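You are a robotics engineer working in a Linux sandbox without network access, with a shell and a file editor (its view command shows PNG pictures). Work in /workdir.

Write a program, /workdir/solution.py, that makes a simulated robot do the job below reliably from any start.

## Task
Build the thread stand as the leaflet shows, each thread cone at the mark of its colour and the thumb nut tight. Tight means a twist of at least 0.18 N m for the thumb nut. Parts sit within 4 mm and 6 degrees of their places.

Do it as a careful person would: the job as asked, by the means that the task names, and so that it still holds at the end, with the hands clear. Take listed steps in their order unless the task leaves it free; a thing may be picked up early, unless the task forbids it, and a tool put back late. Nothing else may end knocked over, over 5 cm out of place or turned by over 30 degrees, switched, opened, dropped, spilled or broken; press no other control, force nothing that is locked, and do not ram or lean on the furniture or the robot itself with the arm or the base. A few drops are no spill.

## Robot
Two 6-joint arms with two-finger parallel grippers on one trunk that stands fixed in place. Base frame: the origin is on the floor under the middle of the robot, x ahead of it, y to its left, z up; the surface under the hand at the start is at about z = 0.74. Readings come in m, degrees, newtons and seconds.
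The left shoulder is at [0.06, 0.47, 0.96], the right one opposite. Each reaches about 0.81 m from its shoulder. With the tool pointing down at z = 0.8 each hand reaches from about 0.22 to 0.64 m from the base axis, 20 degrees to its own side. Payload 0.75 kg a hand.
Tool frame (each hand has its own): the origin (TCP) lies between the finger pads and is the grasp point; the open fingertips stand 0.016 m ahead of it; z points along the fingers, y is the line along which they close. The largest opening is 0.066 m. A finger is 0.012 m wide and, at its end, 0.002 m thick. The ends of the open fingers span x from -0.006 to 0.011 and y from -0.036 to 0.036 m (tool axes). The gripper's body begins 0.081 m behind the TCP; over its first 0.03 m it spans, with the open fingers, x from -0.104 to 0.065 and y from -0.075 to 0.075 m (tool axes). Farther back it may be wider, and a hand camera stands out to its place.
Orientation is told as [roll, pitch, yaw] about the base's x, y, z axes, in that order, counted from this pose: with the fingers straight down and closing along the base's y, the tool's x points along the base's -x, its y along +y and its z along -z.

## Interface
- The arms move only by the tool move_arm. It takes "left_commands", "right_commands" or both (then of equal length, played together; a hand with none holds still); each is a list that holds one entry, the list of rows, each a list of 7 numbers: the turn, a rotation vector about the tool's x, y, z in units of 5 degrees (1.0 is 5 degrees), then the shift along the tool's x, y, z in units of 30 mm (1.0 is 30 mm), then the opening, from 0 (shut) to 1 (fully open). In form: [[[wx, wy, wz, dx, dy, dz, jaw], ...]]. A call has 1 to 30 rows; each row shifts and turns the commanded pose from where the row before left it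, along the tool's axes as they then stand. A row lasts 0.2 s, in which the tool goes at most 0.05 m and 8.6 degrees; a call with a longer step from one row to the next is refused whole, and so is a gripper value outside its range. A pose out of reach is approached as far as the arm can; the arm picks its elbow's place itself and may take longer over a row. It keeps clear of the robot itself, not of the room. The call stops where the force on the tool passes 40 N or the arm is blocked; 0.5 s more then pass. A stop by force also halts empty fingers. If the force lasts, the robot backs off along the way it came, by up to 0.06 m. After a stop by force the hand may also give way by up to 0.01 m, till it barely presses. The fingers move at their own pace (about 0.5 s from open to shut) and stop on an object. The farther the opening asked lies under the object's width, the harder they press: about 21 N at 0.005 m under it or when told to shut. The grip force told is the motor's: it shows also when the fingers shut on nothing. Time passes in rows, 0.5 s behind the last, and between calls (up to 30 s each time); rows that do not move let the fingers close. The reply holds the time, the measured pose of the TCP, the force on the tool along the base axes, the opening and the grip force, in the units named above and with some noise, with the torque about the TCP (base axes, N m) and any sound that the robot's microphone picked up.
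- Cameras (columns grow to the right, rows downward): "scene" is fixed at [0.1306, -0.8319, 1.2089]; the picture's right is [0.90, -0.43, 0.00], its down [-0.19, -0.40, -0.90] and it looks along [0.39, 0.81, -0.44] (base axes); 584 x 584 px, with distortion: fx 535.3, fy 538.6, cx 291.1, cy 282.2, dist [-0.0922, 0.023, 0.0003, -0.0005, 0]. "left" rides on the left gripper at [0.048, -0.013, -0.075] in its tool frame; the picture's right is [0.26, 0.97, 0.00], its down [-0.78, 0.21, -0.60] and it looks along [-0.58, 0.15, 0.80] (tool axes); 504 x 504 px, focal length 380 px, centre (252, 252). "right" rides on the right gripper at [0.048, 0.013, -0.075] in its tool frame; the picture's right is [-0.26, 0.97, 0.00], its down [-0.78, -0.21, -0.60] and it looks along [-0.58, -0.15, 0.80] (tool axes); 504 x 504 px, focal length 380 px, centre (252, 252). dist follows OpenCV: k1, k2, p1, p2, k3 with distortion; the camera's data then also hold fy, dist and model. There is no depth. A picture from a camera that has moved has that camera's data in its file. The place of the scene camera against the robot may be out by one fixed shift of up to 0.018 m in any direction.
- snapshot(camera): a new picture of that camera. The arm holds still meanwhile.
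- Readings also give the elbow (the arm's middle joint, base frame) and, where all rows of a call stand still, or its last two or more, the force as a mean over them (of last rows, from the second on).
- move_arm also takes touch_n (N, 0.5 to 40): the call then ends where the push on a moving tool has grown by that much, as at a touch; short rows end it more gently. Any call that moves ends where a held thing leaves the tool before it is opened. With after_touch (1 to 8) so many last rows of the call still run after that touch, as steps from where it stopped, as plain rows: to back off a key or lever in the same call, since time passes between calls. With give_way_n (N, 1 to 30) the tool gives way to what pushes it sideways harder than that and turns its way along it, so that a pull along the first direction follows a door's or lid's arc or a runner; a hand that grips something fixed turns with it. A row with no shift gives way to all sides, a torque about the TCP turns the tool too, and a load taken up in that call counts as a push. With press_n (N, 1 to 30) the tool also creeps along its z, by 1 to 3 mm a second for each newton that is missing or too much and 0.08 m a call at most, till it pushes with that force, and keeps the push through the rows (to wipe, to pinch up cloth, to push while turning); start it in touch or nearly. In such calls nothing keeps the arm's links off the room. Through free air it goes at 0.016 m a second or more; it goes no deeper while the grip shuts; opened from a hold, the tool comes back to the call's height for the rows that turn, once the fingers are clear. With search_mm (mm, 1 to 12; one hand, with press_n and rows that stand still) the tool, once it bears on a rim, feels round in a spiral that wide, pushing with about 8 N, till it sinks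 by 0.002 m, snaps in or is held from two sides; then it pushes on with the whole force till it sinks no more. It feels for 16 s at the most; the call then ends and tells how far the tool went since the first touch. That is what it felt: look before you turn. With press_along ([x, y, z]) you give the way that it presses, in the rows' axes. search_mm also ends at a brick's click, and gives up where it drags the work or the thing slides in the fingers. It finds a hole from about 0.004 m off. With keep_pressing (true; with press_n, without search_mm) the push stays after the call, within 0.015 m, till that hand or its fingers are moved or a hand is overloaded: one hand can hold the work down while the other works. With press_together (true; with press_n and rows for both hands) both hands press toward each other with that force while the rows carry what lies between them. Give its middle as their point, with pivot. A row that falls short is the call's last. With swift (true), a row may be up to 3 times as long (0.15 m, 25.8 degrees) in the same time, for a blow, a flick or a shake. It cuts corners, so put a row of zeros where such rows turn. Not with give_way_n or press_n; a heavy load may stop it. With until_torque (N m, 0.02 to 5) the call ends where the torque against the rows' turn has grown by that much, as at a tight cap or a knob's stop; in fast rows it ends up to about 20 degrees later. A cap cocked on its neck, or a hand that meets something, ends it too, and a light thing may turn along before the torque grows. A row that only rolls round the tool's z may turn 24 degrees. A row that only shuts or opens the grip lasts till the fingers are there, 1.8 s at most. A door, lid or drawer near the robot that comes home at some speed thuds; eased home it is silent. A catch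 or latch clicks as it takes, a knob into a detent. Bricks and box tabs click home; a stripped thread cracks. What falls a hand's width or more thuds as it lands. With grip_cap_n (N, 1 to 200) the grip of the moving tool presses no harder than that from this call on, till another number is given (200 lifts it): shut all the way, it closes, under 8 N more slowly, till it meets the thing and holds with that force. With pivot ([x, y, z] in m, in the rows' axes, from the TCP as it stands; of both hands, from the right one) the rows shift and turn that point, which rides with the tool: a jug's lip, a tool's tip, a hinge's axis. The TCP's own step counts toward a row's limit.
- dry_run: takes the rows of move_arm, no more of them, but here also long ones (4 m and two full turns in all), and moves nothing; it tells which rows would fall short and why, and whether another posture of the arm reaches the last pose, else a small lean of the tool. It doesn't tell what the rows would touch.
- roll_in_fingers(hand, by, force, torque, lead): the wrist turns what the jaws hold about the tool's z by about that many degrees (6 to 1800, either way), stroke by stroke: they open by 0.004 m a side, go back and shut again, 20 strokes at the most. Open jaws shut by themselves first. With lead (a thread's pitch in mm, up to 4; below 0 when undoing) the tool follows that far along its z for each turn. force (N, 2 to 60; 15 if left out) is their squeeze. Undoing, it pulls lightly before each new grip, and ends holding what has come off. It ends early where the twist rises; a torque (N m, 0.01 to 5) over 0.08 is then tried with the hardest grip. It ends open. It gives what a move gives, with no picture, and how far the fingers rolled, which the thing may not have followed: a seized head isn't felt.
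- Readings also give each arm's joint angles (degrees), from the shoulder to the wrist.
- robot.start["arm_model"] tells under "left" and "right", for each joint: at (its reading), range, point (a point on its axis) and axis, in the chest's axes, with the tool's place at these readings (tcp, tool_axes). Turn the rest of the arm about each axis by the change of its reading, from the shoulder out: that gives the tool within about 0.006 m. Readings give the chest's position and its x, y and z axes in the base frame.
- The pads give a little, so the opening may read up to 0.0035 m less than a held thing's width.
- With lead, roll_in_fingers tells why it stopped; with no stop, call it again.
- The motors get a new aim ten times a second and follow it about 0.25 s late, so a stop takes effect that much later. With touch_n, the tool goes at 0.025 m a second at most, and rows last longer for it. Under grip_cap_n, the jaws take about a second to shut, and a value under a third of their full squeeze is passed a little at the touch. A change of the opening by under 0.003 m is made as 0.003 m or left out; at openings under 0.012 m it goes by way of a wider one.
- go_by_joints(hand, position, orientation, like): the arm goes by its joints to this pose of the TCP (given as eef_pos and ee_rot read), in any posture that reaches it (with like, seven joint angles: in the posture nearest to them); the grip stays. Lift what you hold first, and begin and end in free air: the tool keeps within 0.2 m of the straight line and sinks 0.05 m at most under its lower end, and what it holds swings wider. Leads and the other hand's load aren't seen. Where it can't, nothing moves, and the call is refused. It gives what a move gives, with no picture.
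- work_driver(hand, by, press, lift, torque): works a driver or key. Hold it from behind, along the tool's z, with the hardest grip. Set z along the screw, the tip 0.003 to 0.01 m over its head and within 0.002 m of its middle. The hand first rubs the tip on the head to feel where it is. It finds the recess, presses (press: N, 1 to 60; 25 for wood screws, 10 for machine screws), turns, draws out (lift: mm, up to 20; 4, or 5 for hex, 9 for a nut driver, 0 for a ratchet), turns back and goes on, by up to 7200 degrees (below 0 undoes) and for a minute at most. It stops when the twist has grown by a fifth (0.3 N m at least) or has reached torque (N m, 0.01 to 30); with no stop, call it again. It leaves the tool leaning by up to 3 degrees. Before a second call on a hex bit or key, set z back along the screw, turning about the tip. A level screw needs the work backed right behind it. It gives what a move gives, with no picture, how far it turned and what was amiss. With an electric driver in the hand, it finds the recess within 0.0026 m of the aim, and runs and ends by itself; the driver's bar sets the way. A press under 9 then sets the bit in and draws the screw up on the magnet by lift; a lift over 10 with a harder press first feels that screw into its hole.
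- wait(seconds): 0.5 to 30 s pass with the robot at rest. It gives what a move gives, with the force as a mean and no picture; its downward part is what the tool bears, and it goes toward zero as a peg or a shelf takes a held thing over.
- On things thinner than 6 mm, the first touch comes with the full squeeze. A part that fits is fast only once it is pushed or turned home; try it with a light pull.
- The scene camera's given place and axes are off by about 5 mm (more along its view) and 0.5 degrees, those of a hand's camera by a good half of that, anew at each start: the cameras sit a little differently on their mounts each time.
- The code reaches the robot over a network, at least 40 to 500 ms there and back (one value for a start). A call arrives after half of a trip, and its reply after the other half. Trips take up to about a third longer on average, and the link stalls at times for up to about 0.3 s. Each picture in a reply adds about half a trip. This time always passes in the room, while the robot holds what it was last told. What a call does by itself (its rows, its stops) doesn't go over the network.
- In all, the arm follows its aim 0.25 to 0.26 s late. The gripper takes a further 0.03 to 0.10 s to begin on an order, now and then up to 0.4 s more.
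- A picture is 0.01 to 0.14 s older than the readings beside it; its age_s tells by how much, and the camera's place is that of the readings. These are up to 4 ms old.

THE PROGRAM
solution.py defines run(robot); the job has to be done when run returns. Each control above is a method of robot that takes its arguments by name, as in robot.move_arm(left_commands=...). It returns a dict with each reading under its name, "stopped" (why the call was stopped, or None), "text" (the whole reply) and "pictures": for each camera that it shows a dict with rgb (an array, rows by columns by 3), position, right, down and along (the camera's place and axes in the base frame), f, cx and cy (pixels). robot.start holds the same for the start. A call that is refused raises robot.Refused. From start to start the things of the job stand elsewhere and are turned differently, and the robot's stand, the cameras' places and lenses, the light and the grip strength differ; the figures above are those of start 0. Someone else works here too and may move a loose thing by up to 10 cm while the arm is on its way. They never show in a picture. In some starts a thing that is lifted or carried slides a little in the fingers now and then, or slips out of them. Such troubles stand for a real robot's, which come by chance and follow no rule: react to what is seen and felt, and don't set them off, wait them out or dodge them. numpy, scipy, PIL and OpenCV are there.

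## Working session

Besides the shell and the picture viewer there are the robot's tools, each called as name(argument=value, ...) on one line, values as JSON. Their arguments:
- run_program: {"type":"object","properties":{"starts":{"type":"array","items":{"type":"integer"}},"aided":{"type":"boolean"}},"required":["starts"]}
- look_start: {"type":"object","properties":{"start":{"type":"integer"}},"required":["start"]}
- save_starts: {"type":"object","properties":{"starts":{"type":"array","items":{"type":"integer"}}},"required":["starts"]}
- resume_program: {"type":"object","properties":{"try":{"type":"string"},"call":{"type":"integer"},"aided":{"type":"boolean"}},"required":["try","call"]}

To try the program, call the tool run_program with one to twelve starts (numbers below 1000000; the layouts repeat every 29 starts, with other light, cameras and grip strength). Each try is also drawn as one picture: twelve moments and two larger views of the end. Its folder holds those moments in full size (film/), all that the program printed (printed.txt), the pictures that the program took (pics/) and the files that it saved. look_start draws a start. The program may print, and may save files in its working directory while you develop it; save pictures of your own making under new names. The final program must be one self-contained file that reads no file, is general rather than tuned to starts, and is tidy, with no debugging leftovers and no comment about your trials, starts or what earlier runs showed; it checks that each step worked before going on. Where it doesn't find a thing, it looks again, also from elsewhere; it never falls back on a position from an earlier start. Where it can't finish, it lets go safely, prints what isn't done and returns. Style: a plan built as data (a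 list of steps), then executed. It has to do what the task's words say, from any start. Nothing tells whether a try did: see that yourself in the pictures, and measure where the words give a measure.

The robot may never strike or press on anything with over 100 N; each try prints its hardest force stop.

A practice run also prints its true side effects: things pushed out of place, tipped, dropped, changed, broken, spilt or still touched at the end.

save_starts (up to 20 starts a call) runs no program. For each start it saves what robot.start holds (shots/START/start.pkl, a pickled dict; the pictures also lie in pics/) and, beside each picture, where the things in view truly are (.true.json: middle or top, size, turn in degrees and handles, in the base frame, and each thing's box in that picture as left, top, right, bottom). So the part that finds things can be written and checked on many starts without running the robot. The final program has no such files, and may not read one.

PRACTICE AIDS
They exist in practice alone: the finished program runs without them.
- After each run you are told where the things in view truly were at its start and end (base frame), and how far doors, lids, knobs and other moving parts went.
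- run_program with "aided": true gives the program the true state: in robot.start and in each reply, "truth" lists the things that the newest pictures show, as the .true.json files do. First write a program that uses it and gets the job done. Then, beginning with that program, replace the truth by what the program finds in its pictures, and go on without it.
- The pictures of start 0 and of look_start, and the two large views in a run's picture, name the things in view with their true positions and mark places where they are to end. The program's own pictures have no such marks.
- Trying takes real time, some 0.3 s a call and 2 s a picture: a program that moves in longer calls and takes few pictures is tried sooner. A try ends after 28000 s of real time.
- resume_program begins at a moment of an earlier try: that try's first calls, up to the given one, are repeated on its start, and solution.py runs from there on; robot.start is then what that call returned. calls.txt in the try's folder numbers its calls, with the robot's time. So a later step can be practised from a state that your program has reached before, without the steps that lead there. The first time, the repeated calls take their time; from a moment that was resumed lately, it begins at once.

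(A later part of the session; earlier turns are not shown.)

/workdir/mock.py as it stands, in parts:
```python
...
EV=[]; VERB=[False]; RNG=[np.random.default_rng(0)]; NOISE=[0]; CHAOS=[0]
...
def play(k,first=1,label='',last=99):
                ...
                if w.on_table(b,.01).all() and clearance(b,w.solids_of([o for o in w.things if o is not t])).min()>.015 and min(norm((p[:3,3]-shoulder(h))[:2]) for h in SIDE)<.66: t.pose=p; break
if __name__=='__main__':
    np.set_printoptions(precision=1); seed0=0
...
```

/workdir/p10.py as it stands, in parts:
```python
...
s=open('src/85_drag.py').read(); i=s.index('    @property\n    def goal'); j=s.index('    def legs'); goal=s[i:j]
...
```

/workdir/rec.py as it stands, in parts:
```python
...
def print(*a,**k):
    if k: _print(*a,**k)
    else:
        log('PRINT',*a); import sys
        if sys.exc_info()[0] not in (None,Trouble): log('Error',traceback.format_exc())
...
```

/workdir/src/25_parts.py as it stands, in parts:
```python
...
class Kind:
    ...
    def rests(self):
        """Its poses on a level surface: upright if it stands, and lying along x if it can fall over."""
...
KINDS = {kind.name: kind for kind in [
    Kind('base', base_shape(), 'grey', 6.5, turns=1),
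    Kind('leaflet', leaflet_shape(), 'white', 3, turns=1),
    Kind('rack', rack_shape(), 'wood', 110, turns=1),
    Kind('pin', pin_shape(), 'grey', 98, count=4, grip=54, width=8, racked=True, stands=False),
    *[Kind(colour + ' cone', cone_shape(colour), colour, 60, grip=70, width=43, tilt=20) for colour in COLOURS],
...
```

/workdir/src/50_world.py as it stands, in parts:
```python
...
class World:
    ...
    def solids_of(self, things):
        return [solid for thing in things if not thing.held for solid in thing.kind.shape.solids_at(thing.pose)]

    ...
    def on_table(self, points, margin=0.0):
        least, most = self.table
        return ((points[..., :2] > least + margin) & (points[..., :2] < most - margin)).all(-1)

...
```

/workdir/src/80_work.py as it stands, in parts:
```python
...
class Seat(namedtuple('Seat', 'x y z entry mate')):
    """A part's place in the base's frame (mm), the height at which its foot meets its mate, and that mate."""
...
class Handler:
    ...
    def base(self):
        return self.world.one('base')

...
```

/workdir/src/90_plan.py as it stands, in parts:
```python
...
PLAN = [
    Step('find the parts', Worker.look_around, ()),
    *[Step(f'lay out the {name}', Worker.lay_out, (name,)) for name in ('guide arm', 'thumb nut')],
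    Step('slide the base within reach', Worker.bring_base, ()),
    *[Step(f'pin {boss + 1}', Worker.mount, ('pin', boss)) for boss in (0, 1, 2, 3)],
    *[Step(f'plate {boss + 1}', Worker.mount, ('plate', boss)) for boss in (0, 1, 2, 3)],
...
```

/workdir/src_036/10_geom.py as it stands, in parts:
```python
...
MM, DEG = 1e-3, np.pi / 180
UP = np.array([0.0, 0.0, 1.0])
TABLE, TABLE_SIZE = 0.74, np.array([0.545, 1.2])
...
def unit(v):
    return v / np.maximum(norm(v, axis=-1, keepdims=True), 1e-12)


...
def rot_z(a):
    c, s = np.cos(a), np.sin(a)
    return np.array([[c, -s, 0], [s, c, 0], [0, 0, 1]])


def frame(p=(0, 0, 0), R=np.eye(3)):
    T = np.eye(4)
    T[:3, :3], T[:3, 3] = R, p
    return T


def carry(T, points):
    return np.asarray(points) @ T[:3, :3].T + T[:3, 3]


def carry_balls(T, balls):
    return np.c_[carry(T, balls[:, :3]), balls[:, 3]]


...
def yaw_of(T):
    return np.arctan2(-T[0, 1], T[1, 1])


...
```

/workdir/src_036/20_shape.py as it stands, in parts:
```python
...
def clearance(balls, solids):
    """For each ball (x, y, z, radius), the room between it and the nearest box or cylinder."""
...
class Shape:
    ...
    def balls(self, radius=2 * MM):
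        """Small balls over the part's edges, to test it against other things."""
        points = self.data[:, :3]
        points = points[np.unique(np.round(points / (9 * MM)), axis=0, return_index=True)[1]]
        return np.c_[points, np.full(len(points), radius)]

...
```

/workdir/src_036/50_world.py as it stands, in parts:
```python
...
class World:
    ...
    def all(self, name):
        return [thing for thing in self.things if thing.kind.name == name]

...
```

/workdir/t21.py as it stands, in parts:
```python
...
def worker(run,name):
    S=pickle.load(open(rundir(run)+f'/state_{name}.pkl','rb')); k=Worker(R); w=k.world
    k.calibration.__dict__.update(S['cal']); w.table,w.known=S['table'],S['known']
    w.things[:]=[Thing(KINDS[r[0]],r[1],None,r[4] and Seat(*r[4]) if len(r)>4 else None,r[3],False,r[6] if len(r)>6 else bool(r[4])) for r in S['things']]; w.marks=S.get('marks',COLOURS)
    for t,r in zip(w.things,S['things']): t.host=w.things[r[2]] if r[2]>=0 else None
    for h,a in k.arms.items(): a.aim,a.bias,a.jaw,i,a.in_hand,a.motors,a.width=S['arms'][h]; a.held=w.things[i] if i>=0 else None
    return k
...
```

```bash
cd /workdir && for f in runs/02[79]*/dev.txt runs/03[1345]*/dev.txt; do grep -n -A4 "left the tool" $f | grep -m2 "STOPPED\|PRINT" | sed "s#^#${f:5:11} #" | cut -c1-150; grep "left the tool" $f | grep "trouble in" | awk '{printf "%s ", $4}'; done | grep -v "^$" | cut -c1-200
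```

```text
027_start1/ 643:[825] STOPPED move_arm stopped in row 5 (right hand): the held thing left the tool; the commanded pose is now the measured one
027_start11 72:[146] STOPPED move_arm stopped in row 6 (left hand): the held thing left the tool; the commanded pose is now the measured one
027_start11 76:[152] PRINT slide the base within reach: the arms were stopped: stopped in row 6 (left hand): the held thing left the tool; the command
move_both 027_start4/ 477:[628] STOPPED move_arm stopped in row 24 (left hand): the held thing left the tool; the commanded pose is now the measured one
027_start4/ 482:[629] PRINT cone 4: the left arm was stopped: stopped in row 24 (left hand): the held thing left the tool; the commanded pose is now t
follow wiggle insert 027_start5/ 450:[607] STOPPED move_arm stopped in row 16 (left hand): the held thing left the tool; the commanded pose is now the measured one
027_start5/ 455:[608] PRINT cone 4: the left arm was stopped: stopped in row 16 (left hand): the held thing left the tool; the commanded pose is now t
follow wiggle insert 029_start24 357:[514] STOPPED move_arm stopped in row 4 (left hand): the held thing left the tool; the commanded pose is now the measured one [445.3 -
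029_start24 361:[514] PRINT cone 4: the left arm was stopped: stopped in row 4 (left hand): the held thing left the tool; the commanded pose is now th
follow put_down 031_start17 508:[689] STOPPED move_arm stopped in row 6 (right hand): the held thing left the tool; the commanded pose is now the measured one [ 536.8
031_start17 511:[689] PRINT guide arm: the right arm was stopped: stopped in row 6 (right hand): the held thing left the tool; the commanded pose is n
follow insert 031_start20 569:[829] STOPPED move_arm stopped in row 8 (left hand): the held thing left the tool; the commanded pose is now the measured one [548.6 4
031_start20 573:[829] PRINT cone 1: the left arm was stopped: stopped in row 8 (left hand): the held thing left the tool; the commanded pose is now th
follow line pick follow line pick 031_start25 64:[139] STOPPED move_arm stopped in row 1 (left hand): the held thing left the tool; the commanded pose is now the measured one [243.9 13
031_start25 68:[145] PRINT slide the base within reach: the arms were stopped: stopped in row 1 (left hand): the held thing left the tool; the command
move_both move_both 033_start13 427:[592] STOPPED move_arm stopped in row 9 (left hand): the held thing left the tool; the commanded pose is now the measured one [533.8 3
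033_start13 431:[592] PRINT cone 4: the left arm was stopped: stopped in row 9 (left hand): the held thing left the tool; the commanded pose is now th
follow put_down 033_start20 699:[1038] STOPPED move_arm stopped in row 1 (right hand): the held thing left the tool; the commanded pose is now the measured one [ 453.
033_start20 714:[1059] STOPPED move_arm stopped in row 6 (right hand): the held thing left the tool; the commanded pose is now the measured one [ 473.
033_start21 428:[643] STOPPED move_arm stopped in row 6 (left hand): the held thing left the tool; the commanded pose is now the measured one [577.6 4
033_start21 432:[643] PRINT cone 3: the left arm was stopped: stopped in row 6 (left hand): the held thing left the tool; the commanded pose is now th
follow insert 033_start25 495:[667] STOPPED move_arm stopped in row 9 (right hand): the held thing left the tool; the commanded pose is now the measured one [ 496.9
033_start25 499:[667] PRINT upper mast: the right arm was stopped: stopped in row 9 (right hand): the held thing left the tool; the commanded pose is 
follow line pick 034_start30 412:[687] STOPPED move_arm stopped in row 1 (left hand): the held thing left the tool; the commanded pose is now the measured one [501.6 3
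034_start30 415:[687] PRINT cone 3: the left arm was stopped: stopped in row 1 (left hand): the held thing left the tool; the commanded pose is now th
follow insert 035_start41 356:[525] STOPPED move_arm stopped in row 5 (left hand): the held thing left the tool; the commanded pose is now the measured one [469.7  
035_start41 360:[525] PRINT holder 1: the left arm was stopped: stopped in row 5 (left hand): the held thing left the tool; the commanded pose is now 
follow put_down follow line pick 
```

```bash
cd /workdir && cat > t65.py <<'E'
"""cones (or others) that fall over near where they stood: is there a grip?"""
from mock import *
import copy as cp, io, contextlib
np.set_printoptions(precision=1); W=[s.words for s in PLAN]
def topple(k,t,rng):
    w=k.world; kind=t.kind; t.host=None; to=unit((k.base.place-t.place)*[1,1,0])
    for _ in range(300):
        p=t.place+to*rng.uniform(0,.08)+np.r_[rng.normal(0,.03,2),0]; p[2]=TABLE
        P=frame(p,rot_z(rng.uniform(0,6.28)))@kind.rests[-1]; b=carry_balls(P,kind.shape.balls(0))
        if w.on_table(b,.0).all() and clearance(b,w.solids_of([o for o in w.things if o is not t])).min()>.001: t.pose=P; return True
if __name__=='__main__':
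  what,state=sys.argv[1:3]; good=n=0
  for run in sys.argv[3:]:
    try: k=worker(run,state)
    except Exception: continue
    todo=[t for t in k.world.things if what in t.kind.name and not t.seat]
    rng=np.random.default_rng(int(run.split('start')[1]))
    for j in rng.permutation(len(todo))[:2]:
        k2=cp.deepcopy(k,{id(x):x for x in KINDS.values()}); t=k2.world.things[k.world.things.index(todo[j])]
        if not topple(k2,t,rng): continue
        name=t.kind.name; step=name if 'mast' in name else 'cone %d'%(k.world.marks.index(name.split()[0])+1) if what=='cone' else what+' 4'
        if what in('pin','holder'):
            for o in k2.world.all(what):
                if o is not t and not o.seat: o.seat=Seat(0,0,0,0,None)
        lab='%s %s %s yaw %.0f'%(run[4:],name,(carry(t.pose,UP*t.kind.top/2)[:2]/MM).round(),yaw_of(t.pose)/DEG); i=W.index(step)
        with contextlib.redirect_stdout(io.StringIO()) as o: ok=play(k2,i,lab,i+1)
        good+=ok; n+=1
        print(o.getvalue().split(' picks')[0],' '.join(e.split('[')[0].replace('pick '+name,'').strip()+',' for e in EV)[:130],flush=True)
  print(good,'of',n)
E
export OMP_NUM_THREADS=1; A=($(cat lay.txt)); (timeout 570 python t65.py cone s16 ${A[@]:0:15} > m1.txt 2>&1 &); timeout 570 python t65.py cone s16 ${A[@]:15} > m2.txt 2>&1; sleep 5; cat m1.txt m2.txt
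```

```text
start58 blue cone [425. 347.] yaw 51 OK 8s l 42, put, l 0,
start58 red cone [377. 213.] yaw 152 OK 19s l 90, put, l 42, put, r 0,
start59 red cone [526. 337.] yaw 58 OK 10s pick green cone l 20, put, pick blue cone l 0, put, l 60, put, l 20,
start59 green cone [604. 491.] yaw -24 OK 14s l 90, put, l 42, put, r 0,
start61 blue cone [334. 236.] yaw -113 OK 24s l 90, put, l 42, put, l 0,
start61 red cone [420. 226.] yaw -33 OK 25s l 90, put, l 42, put, l 10,
start62 blue cone [368. 144.] yaw -27 OK 7s l 60, put, l 0,
start62 green cone [594. 480.] yaw 158 OK 6s l 60, put, r 10,
start63 green cone [506. 486.] yaw 62 OK 8s l 70, put, r 20,
start63 red cone [601. 327.] yaw -4 OK 18s l 115, put, l 42, put, r 0,
start35 orange cone [558. 295.] yaw 0 FAILED cone 2 0s PRINT cone 2: the orange cone cannot be reached, PRINT cone 2: the orange cone cannot be reached, PRINT cone 2: the orange cone ca
start35 red cone [386. 229.] yaw -67 OK 6s l 50, put, r 0,
start36 blue cone [329. 305.] yaw 51 OK 9s pick orange cone l 0, put, l 42, put, l 0,
start36 orange cone [430. 362.] yaw 99 OK 7s l 42, put, r 0,
start37 orange cone [505. 504.] yaw 162 OK 11s pick blue cone l 0, put, l 70, put, l 0,
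start37 blue cone [401. 512.] yaw 39 OK 10s pick green cone l 0, put, l 42, put, l 0,
start9 green cone [495. 497.] yaw -31 OK 19s pick orange cone l 0, put, pick red cone l 0, put, l 60, put, r 10,
start9 blue cone [309. 290.] yaw 157 OK 19s l 90, put, l 42, put, l 0,
start39 red cone [551. 376.] yaw -75 OK 27s pick orange cone l 0, put, l 90, put, l 42, put, r 0,
start39 green cone [621. 338.] yaw 83 OK 9s l 70, put, r 10,
start40 orange cone [681. 377.] yaw 15 OK 30s pick green cone l 28, put, l 115, put, l 50, put, l 0,
start40 blue cone [392. 196.] yaw -81 OK 8s l 50, put, l 0,
start41 blue cone [469. 355.] yaw 126 OK 10s l 70, put, l 0,
start41 orange cone [633. 371.] yaw 154 OK 9s l 70, put, l 0,
start13 green cone [596. 425.] yaw -19 OK 20s pick blue cone l 0, put, l 90, put, l 42, put, r 20,
start13 red cone [454. 289.] yaw -6 OK 8s l 60, put, r 20,
start43 orange cone [595. 299.] yaw 81 OK 8s l 50, put, l 0,
start43 red cone [393. 205.] yaw 162 OK 8s pick blue cone l 0, put, l 70, put, l 20,
27 of 28
start44 orange cone [559. 224.] yaw -138 OK 12s pick blue cone l 0, put, l 42, put, l 0,
start44 blue cone [493.  95.] yaw -27 OK 18s l 115, put, l 42, put, l 0,
start45 red cone [489. 144.] yaw -80 OK 16s l 90, put, l 42, put, r 0,
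start45 green cone [671. 302.] yaw 17 FAILED cone 4 0s PRINT cone 4: the green cone cannot be reached, PRINT cone 4: the green cone cannot be reached, PRINT cone 4: the green cone canno
start17 blue cone [378. 291.] yaw 139 OK 18s l 90, put, l 42, put, l 0,
start17 red cone [471. 198.] yaw 6 OK 16s l 115, put, l 42, put, r 0,
start47 blue cone [300. 325.] yaw 115 OK 18s l 90, put, l 42, put, l 0,
start47 green cone [615. 415.] yaw 64 OK 16s l 90, put, l 42, put, r 0,
start48 green cone [691. 387.] yaw -49 FAILED cone 4 0s PRINT cone 4: the green cone cannot be reached, PRINT cone 4: the green cone cannot be reached, PRINT cone 4: the green cone canno
start48 red cone [456. 542.] yaw 76 OK 17s l 90, put, l 42, put, r 0,
start20 blue cone [601. 429.] yaw 26 OK 20s pick orange cone l 10, put, pick green cone l 20, put, l 90, put, l 42, put, l 20,
start20 orange cone [545. 340.] yaw 161 FAILED cone 2 0s PRINT cone 2: the orange cone cannot be reached, PRINT cone 2: the orange cone cannot be reached, PRINT cone 2: the orange cone ca
start21 blue cone [380. 231.] yaw -117 OK 23s l 90, put, l 42, put, l 0,
start21 orange cone [363. 400.] yaw 75 OK 12s pick green cone l 10, put, l 42, put, l 0,
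start51 orange cone [715. 348.] yaw 78 FAILED cone 2 0s PRINT cone 2: the orange cone cannot be reached, PRINT cone 2: the orange cone cannot be reached, PRINT cone 2: the orange cone ca
start51 red cone [458. 201.] yaw 177 OK 8s l 60, put, l 10,
start53 blue cone [526. 425.] yaw -83 OK 14s pick orange cone l 0, put, l 60, put, l 0,
start53 red cone [381. 230.] yaw -133 OK 9s l 70, put, l 10,
start54 blue cone [516. 323.] yaw 164 FAILED cone 1 0s PRINT cone 1: the blue cone cannot be reached, PRINT cone 1: the blue cone cannot be reached, PRINT cone 1: the blue cone cannot b
start54 red cone [378. 396.] yaw -25 OK 15s pick blue cone l 0, put, l 42, put, r 0,
start55 green cone [503. 370.] yaw 177 FAILED cone 4 0s PRINT cone 4: the green cone cannot be reached, PRINT cone 4: the green cone cannot be reached, PRINT cone 4: the green cone canno
start55 blue cone [412. 383.] yaw 122 OK 6s l 70, put, l 0,
start56 blue cone [389. 386.] yaw 85 OK 8s l 42, put, l 0,
start56 green cone [516. 367.] yaw 94 FAILED cone 4 79s pick red cone l 0, put, pick red cone l 0, put, pick red cone l 0, put, pick red cone l 0, put, pick red cone l 0, put, pick red c
start57 green cone [400. 508.] yaw 105 OK 15s l 115, put, l 42, put, r 10,
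start57 red cone [610. 437.] yaw -19 OK 22s l 90, put, l 42, put, r 10,
19 of 26
```

```bash
cd /workdir && wc -l src/*.py && cat lay.txt && cat src/70_grasp.py
```

```text
   110 src/10_geom.py
   131 src/15_kin.py
   127 src/20_shape.py
   141 src/25_parts.py
   230 src/30_view.py
   121 src/40_calib.py
   187 src/45_arm.py
   162 src/50_world.py
   222 src/60_find.py
   283 src/65_watch.py
   173 src/70_grasp.py
   224 src/80_work.py
   139 src/85_drag.py
   199 src/87_fit.py
    71 src/90_plan.py
  2520 total
036_start58 036_start59 036_start60 036_start61 036_start62 036_start63 035_start35 034_start36 034_start37 033_start9 035_start39 034_start40 035_start41 033_start13 035_start43 035_start44 035_start45 033_start17 035_start47 035_start48 033_start20 033_start21 035_start51 036_start52 036_start53 036_start54 036_start55 034_start56 034_start57


# ------------------------------------------------------------------ choosing grips

TILTS = np.array([0, 10, 20, 28, 35, 42, 50, 60, 70, 90, 115]) * DEG
HOVER = 0.05
END_OVER_END = frame(UP * KINDS['pin'].top, rot_y(np.pi))
Grip = namedtuple('Grip', 'cost tool')


def alike(kind, pose):
    """All poses in which a part looks as it does in this one."""
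    turns = kind.turns or 24
    poses = [pose @ frame(R=rot_z(2 * np.pi * k / turns)) for k in range(turns)]
    if kind.name == 'pin' and pose[2, 2] < 0.7:
        poses += [turned @ END_OVER_END for turned in poses]
    return poses


def least_cost(grips):
    return min((grip.cost for grip in grips.values()), default=np.inf)


def opening_for(kind):
    return min(kind.width * MM + 0.014, FULL_OPENING)


def hover_for(kind):
    """How far over its grip the tool stands well clear of a part."""
    return max(HOVER, kind.top - kind.grip * MM + 0.035)


def tools_on(kind, pose, tilt, side=0.0):
    """The poses in which the tool grips a part, with its fingertips just clear of what that rests on.

    Only the guide arm is gripped from several sides; from two of them a finger stands over its stem.
    """
    grip = tool_pose(UP * kind.grip * MM, side, tilt) @ frame(-PAD * [kind.name != 'thumb nut', 1, 1])
    floor = max(carry(pose, kind.shape.data[:, :3])[:, 2].min(), TABLE) + min(1.5, kind.width / 16) * MM
    floor += GUIDE_BAR * MM * abs(np.sin(side))
    fingers, tools = np.concatenate(finger_hulls(kind.width * MM)), []
    slides = (0, 0.026) if kind.name == 'pin' and pose[2, 2] < 0.7 else (0,)
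    for tool in (turned @ raised(grip, slide) for turned in alike(kind, pose) for slide in slides):
        rise = max(0, floor - carry(tool, fingers)[:, 2].min())
        if rise < 10 * MM and (pose[2, 2] > 0.7 or abs(tool[2, 1]) < 0.13):
            tools.append(raised(tool, rise))
    return tools


class Planner:
    """Chooses arms, grips and places to put things down."""

    def __init__(self, world):
        self.world, self.failed = world, []       # tool poses at which the last tries went wrong

    def easiest(self, hand, tools, lift, balls, skip, slack=0):
        """Of some tool poses, the one that the arm works at best, from there up to `lift` above it."""
        options, best = [], Grip(np.inf, None)
        for tool in tools:
            path = [reachable(hand, tool, slack)]
            path += [reachable(hand, raised(tool, lift), 2 * slack)] if path[0] is not None else []
            if path[-1] is not None:
                stretch = max(norm(wrist_of(hand, raised(tool, h))) for h in (0, lift))
                cost = (np.arccos(np.clip(-tool[2, 2], -1, 1)) / (30 * DEG) + abs(path[0][3]) / (50 * DEG)
                        + abs(path[0][5]) / (150 * DEG) + ramp(stretch, 0.56, REACH) + ramp(stretch, 0.3, 0.2)
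                        + ramp(path[0][4], 22 * DEG, 12 * DEG))
                cost += 3 * sum(apart(tool, other) < 0.04 for other in self.failed)
                options.append((cost, tool, path))
        for cost, tool, path in sorted(options, key=first):
            if cost >= best.cost:
                break
            room = self.world.room(hand, path, balls, [TRUNK, *skip]).min()
            trunk = [clearance(arm_balls(hand, q, balls), TRUNK.solids).min() for q in path]
            cost += 3 * ramp(room, 9 * MM, 2 * MM) * (tool[2, 3] > TABLE + 0.03 or room < 4 * MM)
            cost += 4 * ramp(trunk[0], 0.03, 0.012) + 12 * ramp(min(trunk), 0.008, -0.01)
            if min(room, min(trunk) + 0.012) > (2 - 4 * slack) * MM and cost < best.cost:
                best = Grip(cost, tool)
        return best

    def grips(self, thing, pose, lift=None, only=None, skip=()):
        """The best tool pose for each way (hand, tilt, side) to hold a part that has this pose."""
        kind, grips = thing.kind, {}
        balls = body_balls(opening_for(kind))
        sides = np.arange(4 if kind.turns == 1 else 1) * np.pi / 2
        for way in only or product(SIDE, TILTS, sides):
            hand, tilt, side = way
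            if norm(pose[:3, 3] - shoulder(hand)) < 0.9 and (tilt < 80 * DEG or pose[2, 2] < 0.7):
                tools = tools_on(kind, pose, tilt, side)
                grip = self.easiest(hand, tools, lift or hover_for(kind), balls, [thing, *skip])
                if grip.tool is not None:
                    grips[way] = Grip(grip.cost + 0.4 * max(0, tilt / DEG - 28) + 4 * abs(np.sin(side)), grip.tool)
        return grips

    def hindrances(self, things):
        """The cost of the best grip on one of some parts if its neighbours go, those, and the room to keep."""
        loose, options = [other for other in self.world.things if other.loose], []
        for thing in things:
            for (hand, _, _), grip in self.grips(thing, thing.pose, skip=loose).items():
                balls = arm_balls(hand, joints_for(hand, grip.tool), body_balls(opening_for(thing.kind)))
                near = [other for other in loose if other is not thing
                        and clearance(balls, self.world.solids_of([other])).min() < 6 * MM]
                if near:
                    options.append((grip.cost + 3 * len(near), near, Solid(thing.pose, np.full(3, 0.13), True)))
        return min(options, key=first, default=(np.inf, [], None))

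    @staticmethod
    def match(here, there):
        """The way to hold a part that suits two places best, and its cost."""
        return min(((here[way].cost + there[way].cost, way) for way in here if way in there),
                   default=(np.inf, None))

    def spots(self, thing, rest, keep_out=()):
        """Free places for a part that rests on the table in some way, each with the room around it."""
        world, kind, upright = self.world, thing.kind, rest[2, 2] > 0.7
        others = world.solids_of(other for other in world.things if other is not thing) + list(keep_out)
        others += world.walls(0.03)
        balls, spots = carry_balls(rest, kind.shape.balls(0)), []
        for p in cells(*(np.arange(a + 0.04, b - 0.03, 0.03) for a, b in zip(*world.table)), TABLE):
            for yaw in np.arange(0, 2 * np.pi / ((kind.turns or 8) if upright else 1), np.pi / 4):
                placed = carry_balls(frame(p, rot_z(yaw)), balls)
                if norm(p - thing.place) > 0.05 and world.on_table(placed, 0.02 if upright else 0.06).all():
                    room = clearance(placed, others).min()
                    if room > (0.012 if kind.turns == 1 else 0.02):
                        spots.append((frame(p, rot_z(yaw)) @ rest, min(room, *(p[:2] - world.table[0] - 0.03))))
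        return spots

    def best_spot(self, thing, spots, here, there, giver, taker):
        """The cost of passing a part on by way of the best of some spots, that spot, and the first way to hold it."""
        kind, best = thing.kind, (np.inf, None, None)
        ample = max(0.05, min(kind.top, 0.09))
        ways = {way for way in here if way[0] == giver} | {way for way in there if way[0] == taker}

        def bother(spot):
            far = max(norm((spot[0][:3, 3] - shoulder(hand))[:2]) for hand in (giver, taker))
            move = gap(thing.pose, spot[0])
            return (max(far, 0.45) - 2 * min(spot[1], ample) + 0.2 * norm(move[:3])
                    + 0.02 * norm(move[3:]) * (kind.turns == 1))

        ranked, enough = sorted(spots, key=bother), 10 if thing.upright and not kind.turns else 40
        for tried, (pose, room) in enumerate(ranked[:enough] + ranked[enough:13 * enough:5]):
            if tried >= 2 * enough and best[0] < 12:
                break
            between = self.grips(thing, pose, only=ways if pose[2, 2] > 0.7 else None)
            far, before = (norm(place - shoulder(taker)) for place in (pose[:3, 3], thing.place))
            onward = 40 + 60 * far if pose[2, 2] > 0.7 else 80 + least_cost(between)
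            if kind.turns == 1 and far > max(before - 0.02, 0.68):
                onward = np.inf
            cost, way = self.match(here, between)
            cost += min(self.match(between, there)[0], onward) + 2 * ramp(room, ample, 0.02)
            best = min(best, (cost, pose, way), key=first)
        return best

    def stopover(self, thing, here, there, keep_out=()):
        """The same over the whole table and both hands. A part is only laid down if it cannot be stood up."""
        for rest in thing.kind.rests:
            spots = self.spots(thing, rest, keep_out)
            hands = product({way[0] for way in here}, {way[0] for way in there} or SIDE)
            best = min((self.best_spot(thing, spots, here, there, *pair) for pair in sorted(hands)), key=first)
            if best[0] < np.inf:
                return best
        raise Trouble(f'no place to put the {thing.kind.name} down')

    def release_pose(self, arm, pose, lift, slack=1, there=False):
        """The tool pose at which the held part has this pose, or one like it. An arm that is there stays as it is."""
        kind = arm.held.kind
        tools = [turned @ inv(arm.in_hand) for turned in alike(kind, pose)]
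        tools = [tool for tool in tools if pose[2, 2] > 0.7 or abs(tool[2, 1]) < 0.13]
        tools.sort(key=lambda tool: norm(gap(arm.pose, tool)[3:]))
        for options in (tools[:1], tools[:3]) if there else (tools,):
            tool = self.easiest(arm.hand, options, lift, body_balls(opening_for(kind)), [arm.held], slack).tool
            if tool is not None:
                return tool
        raise Trouble(f'the {kind.name} cannot be brought to its place as it is held')
```

```bash
cd /workdir && cat src/80_work.py && cat t65.py
```

```text
# ------------------------------------------------------------------ handling parts

class Seat(namedtuple('Seat', 'x y z entry mate')):
    """A part's place in the base's frame (mm), the height at which its foot meets its mate, and that mate."""

    @property
    def pose(self):
        return frame(np.array(self[:3]) * MM)

    @property
    def depth(self):
        return (self.entry - self.z) * MM


def seat_for(name, boss=0):
    mast = {'lower mast': (12, SOCKET_TOP, None), 'upper mast': (107, 147, 'lower mast'),
            'guide arm': (204, 240, 'upper mast'), 'thumb nut': (226, 240, 'guide arm')}
    spool = {'pin': (12, BOSS_TOP), 'plate': (BOSS_TOP, 112)}
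    return Seat(*SOCKET, *mast[name]) if name in mast else Seat(*BOSSES[boss], *spool.get(name, (40.8, 112)), None)


def lift_at(kind, seat):
    """How far the hand rises to be clear of a seat, with the part or without it."""
    return max(seat.depth, kind.top - kind.grip * MM) + 0.018


class Handler:
    """Picks parts up and puts them down."""

    def __init__(self, robot):
        self.robot, self.calibration, self.world = robot, Calibration(), World()
        self.arms = {hand: Arm(robot, hand, self.calibration) for hand in SIDE}
        self.watch, self.planner = Watch(self.world, self.arms, self.calibration), Planner(self.world)

    @property
    def base(self):
        return self.world.one('base')

    @property
    def goal(self):
        """The place of the base, clear of the rack, at which the right hand stands upright over the socket."""
        rack, options = self.world.one('rack'), []
        balls = carry_balls(raised(rack.pose, -0.025), rack.kind.shape.balls(0))
        for nearer, reach in product((0, 0.012, 0.024), (0.53, 0.545, 0.56)):
            x = max(self.world.table[0][0] + 0.076 - nearer, 0.29)
            y = shoulder('right')[1] + np.sqrt(reach ** 2 - (x + SOCKET[0] * MM - shoulder('right')[0]) ** 2)
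            pose = frame([x, min(y, 0.0), TABLE])
            room = clearance(balls, self.base.kind.shape.solids_at(pose)[:1]).min()
            options.append((10 * max(0, 0.022 - room) + nearer + 2 * reach, pose))
        return min(options, key=first)[1]

    def ready(self, arm):
        """Prepares an empty hand for fine work."""
        self.watch.use(arm)
        arm.renew()
        arm.jaw = 1.0

    def pick(self, thing, way, tool):
        """Grips a part in the given way and lifts it."""
        world, watch, kind, arm = self.world, self.watch, thing.kind, self.arms[way[0]]
        hover, seated = hover_for(kind), thing.host is self.base
        self.ready(arm)
        self.planner.failed.append(tool)
        world.go(arm, raised(tool, hover))
        if not watch.fit(arm.look(), thing.host or thing, 10 * MM):
            (thing.host or thing).lost = True
            raise Trouble(f'the {kind.name} is not at its place')
        tool = min(tools_on(kind, thing.pose, *way[1:]), key=lambda option: apart(option, tool), default=tool)
        arm.jaw = opening_for(kind) / FULL_OPENING
        arm.settle(raised(tool, hover - 0.02), PAD, 2 * MM, 5 * MM, 2 * DEG)
        arm.line(raised(tool, 3 * MM))
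        arm.settle(tool, PAD, 1.2 * MM, 1.0 * MM, 1.2 * DEG, 5)
        arm.in_hand = inv(arm.pose) @ thing.pose
        if kind.name == 'pin' and arm.in_hand[2, 2] > 0:
            arm.in_hand = arm.in_hand @ END_OVER_END
        arm.in_hand[1, 3] -= carry(arm.in_hand, UP * kind.grip * MM)[1]
        arm.grip(0)
        if not arm.grips(kind):
            arm.grip(opening_for(kind))
            arm.line(raised(tool, hover))
            (thing.host or thing).lost = True
            raise Trouble(f'the fingers missed the {kind.name}')
        arm.held, thing.held, thing.host, self.planner.failed = thing, True, None, []
        width = arm.width
        arm.line(raised(arm.pose, thing.seat.depth + 0.015 if seated else HOVER), 6 * MM, free=False)
        if abs(arm.width - width) > 1.5 * MM:
            watch.fit_held(arm.look(), arm)
        return arm

    def let_go(self, arm, lift):
        thing = arm.held
        thing.pose, thing.held, thing.lost, arm.held = arm.part, False, True, None
        arm.grip(opening_for(thing.kind))
        arm.line(raised(arm.pose, lift), 8 * MM)
        arm.grip(FULL_OPENING)

    def put_down(self, arm, pose):
        thing = arm.held
        self.world.go(arm, raised(self.planner.release_pose(arm, pose, HOVER), 0.6 * HOVER))
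        self.watch.fit_held(arm.look(), arm)
        tool = self.planner.release_pose(arm, pose, HOVER, there=True)
        arm.settle(raised(tool, 6 * MM), arm.in_hand[:3, 3], 3 * MM, 2 * MM, 1.2 * DEG)
        arm.line(raised(tool, -1.5 * MM), 2 * MM, free=False)
        self.let_go(arm, HOVER)
        thing.lost = not self.watch.fit(arm.look(), thing)
        if thing.lost:
            raise Trouble(f'the {thing.kind.name} is not where it was put')

    def set_down(self, arm):
        """Gets the held part out of the hand, at the nearest place that suits."""
        thing = arm.held
        spots = [sorted(map(first, self.planner.spots(thing, rest)), key=lambda T: norm(gap(T, arm.part)[:3]))[:90:3]
                 for rest in thing.kind.rests]
        holes = [hole for hole in self.world.holes_for(thing.kind)
                 if all(norm(hole[:3, 3] - other.place) > 0.01 for other in self.world.things)]
        for pose in sum(spots, holes):
            with suppress(Trouble):
                self.planner.release_pose(arm, pose, HOVER, slack=0)
                return self.put_down(arm, pose)
            if not arm.held:
                return
        raise Trouble(f'no place to put the {thing.kind.name} down')

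    def empty_hands(self):
        for arm in self.arms.values():
            if arm.held:
                self.set_down(arm)

    def stand_clear(self):
        self.empty_hands()
        for arm in self.arms.values():
            self.world.go_home(arm)

    def grips_at_seat(self, thing, seat, base):
        """The ways to hold a part at its seat; there a steep one costs more than a stopover does."""
        grips = self.planner.grips(thing, base @ seat.pose, lift_at(thing.kind, seat))
        return {way: Grip(cost + 0.7 * max(0, way[1] / DEG - thing.kind.tilt), tool)
                for way, (cost, tool) in grips.items()}

    def make_room(self, things, here, keep_out=(), depth=0):
        """If neighbours leave only awkward grips on some parts, moves one of them. Tells whether it did."""
        if least_cost(here) > 4 and depth < 3:
            cost, near, room = self.planner.hindrances(things)
            if cost < least_cost(here) - 1:
                self.set_aside(near, [*keep_out, room], depth + 1)
                return True
        if not here:
            raise Trouble(f'the {things[0].kind.name} cannot be reached')
        return False

    def set_aside(self, things, keep_out=(), depth=0):
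        """Moves the handiest of some parts to where it will be easy to take later, or makes room for that."""
        options = [(thing, self.planner.grips(thing, thing.pose)) for thing in things]
        thing, here = min(options, key=lambda option: least_cost(option[1]))
        if not self.make_room(things, here, keep_out, depth):
            name, boss = thing.kind.name, 1 if thing.place[1] > 0 else 2
            boss = self.world.marks.index(name.split()[0]) if 'cone' in name else boss
            there = self.grips_at_seat(thing, seat_for(name, boss), self.goal)
            _, spot, way = self.planner.stopover(thing, here, there, keep_out)
            self.put_down(self.pick(thing, way, here[way].tool), spot)

    def fetch(self, things, seat):
        """Picks up one of some like parts such that it can be brought to a seat, if need be by way of stopovers."""
        planner, kind = self.planner, things[0].kind
        for arm in self.arms.values():
            if arm.held in things:
                with suppress(Trouble):
                    planner.release_pose(arm, self.base.pose @ seat.pose, seat.depth + 0.01)
                    return arm
        self.empty_hands()
        for _ in range(7):
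            there = self.grips_at_seat(things[0], seat, self.base.pose)
            if not there:
                break
            options = [(thing, planner.grips(thing, thing.pose)) for thing in things]
            thing, here = min(options, key=lambda option: (planner.match(option[1], there)[0], least_cost(option[1])))
            cost, way = planner.match(here, there)
            if way and (way[1] <= kind.tilt * DEG or kind.racked and way[1] < 55 * DEG):
                return self.pick(thing, way, here[way].tool)
            if not self.make_room(things, here):
                detour, spot, first_way = planner.stopover(thing, here, there)
                if way and cost < detour + 2:
                    return self.pick(thing, way, here[way].tool)
                self.put_down(self.pick(thing, first_way, here[first_way].tool), spot)
        raise Trouble(f'the {kind.name} cannot be brought to its place')

    def check_seat(self, thing, views=()):
        """Looks whether a part is on its mate, and whether it sits at its place there."""
        watch, seat, last, views = self.watch, thing.seat, thing.pose, list(views)
        stack = [other for other in self.world.things if other.seat and other.seat[:2] == seat[:2]]
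        for steep in (None, 50 * DEG, 30 * DEG, 60 * DEG):
            if steep:
                top = carry(self.base.pose @ seat.pose, UP * thing.kind.top * 0.7)
                views = watch.look_at(watch.nearer(top), top, 0.17, steep, stack)
            for view in views:
                thing.host = None
                if watch.fit(view, self.base, 4 * MM) is False:
                    continue
                thing.pose = self.base.pose @ seat.pose
                if watch.fit_alone(view, thing, spread(0.4, 2, 0.8, 1.5), seat.depth - 3 * MM):
                    last, thing.lost = thing.pose, False
                    off = gap(self.base.pose @ seat.pose, thing.pose)
                    thing.fitted = bool(norm(off[:2]) < 4 * MM and abs(off[2]) < 3.2 * MM)
                thing.pose, thing.host = last, None if thing.lost else self.base
                if thing.fitted:
                    return

    def check_grip(self, arm):
        if arm.held:
            arm.grip(0)
            if arm.empty:
                self.let_go(arm, 0.02)

    def recover(self):
        """After trouble: finds out what the hands still hold, and looks for what has gone astray."""
        for arm in self.arms.values():
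            self.check_grip(arm)
        for thing in self.world.things:
            if thing.lost and thing.seat and norm((thing.pose - self.base.pose @ thing.seat.pose)[:2, 3]) < 0.015:
                self.check_seat(thing)
            if thing.lost:
                self.watch.search(thing)
"""cones (or others) that fall over near where they stood: is there a grip?"""
from mock import *
import copy as cp, io, contextlib
np.set_printoptions(precision=1); W=[s.words for s in PLAN]
def topple(k,t,rng):
    w=k.world; kind=t.kind; t.host=None; to=unit((k.base.place-t.place)*[1,1,0])
    for _ in range(300):
        p=t.place+to*rng.uniform(0,.08)+np.r_[rng.normal(0,.03,2),0]; p[2]=TABLE
        P=frame(p,rot_z(rng.uniform(0,6.28)))@kind.rests[-1]; b=carry_balls(P,kind.shape.balls(0))
        if w.on_table(b,.0).all() and clearance(b,w.solids_of([o for o in w.things if o is not t])).min()>.001: t.pose=P; return True
if __name__=='__main__':
  what,state=sys.argv[1:3]; good=n=0
  for run in sys.argv[3:]:
    try: k=worker(run,state)
    except Exception: continue
    todo=[t for t in k.world.things if what in t.kind.name and not t.seat]
    rng=np.random.default_rng(int(run.split('start')[1]))
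    for j in rng.permutation(len(todo))[:2]:
        k2=cp.deepcopy(k,{id(x):x for x in KINDS.values()}); t=k2.world.things[k.world.things.index(todo[j])]
        if not topple(k2,t,rng): continue
        name=t.kind.name; step=name if 'mast' in name else 'cone %d'%(k.world.marks.index(name.split()[0])+1) if what=='cone' else what+' 4'
        if what in('pin','holder'):
            for o in k2.world.all(what):
                if o is not t and not o.seat: o.seat=Seat(0,0,0,0,None)
        lab='%s %s %s yaw %.0f'%(run[4:],name,(carry(t.pose,UP*t.kind.top/2)[:2]/MM).round(),yaw_of(t.pose)/DEG); i=W.index(step)
        with contextlib.redirect_stdout(io.StringIO()) as o: ok=play(k2,i,lab,i+1)
        good+=ok; n+=1
        print(o.getvalue().split(' picks')[0],' '.join(e.split('[')[0].replace('pick '+name,'').strip()+',' for e in EV)[:130],flush=True)
  print(good,'of',n)
```

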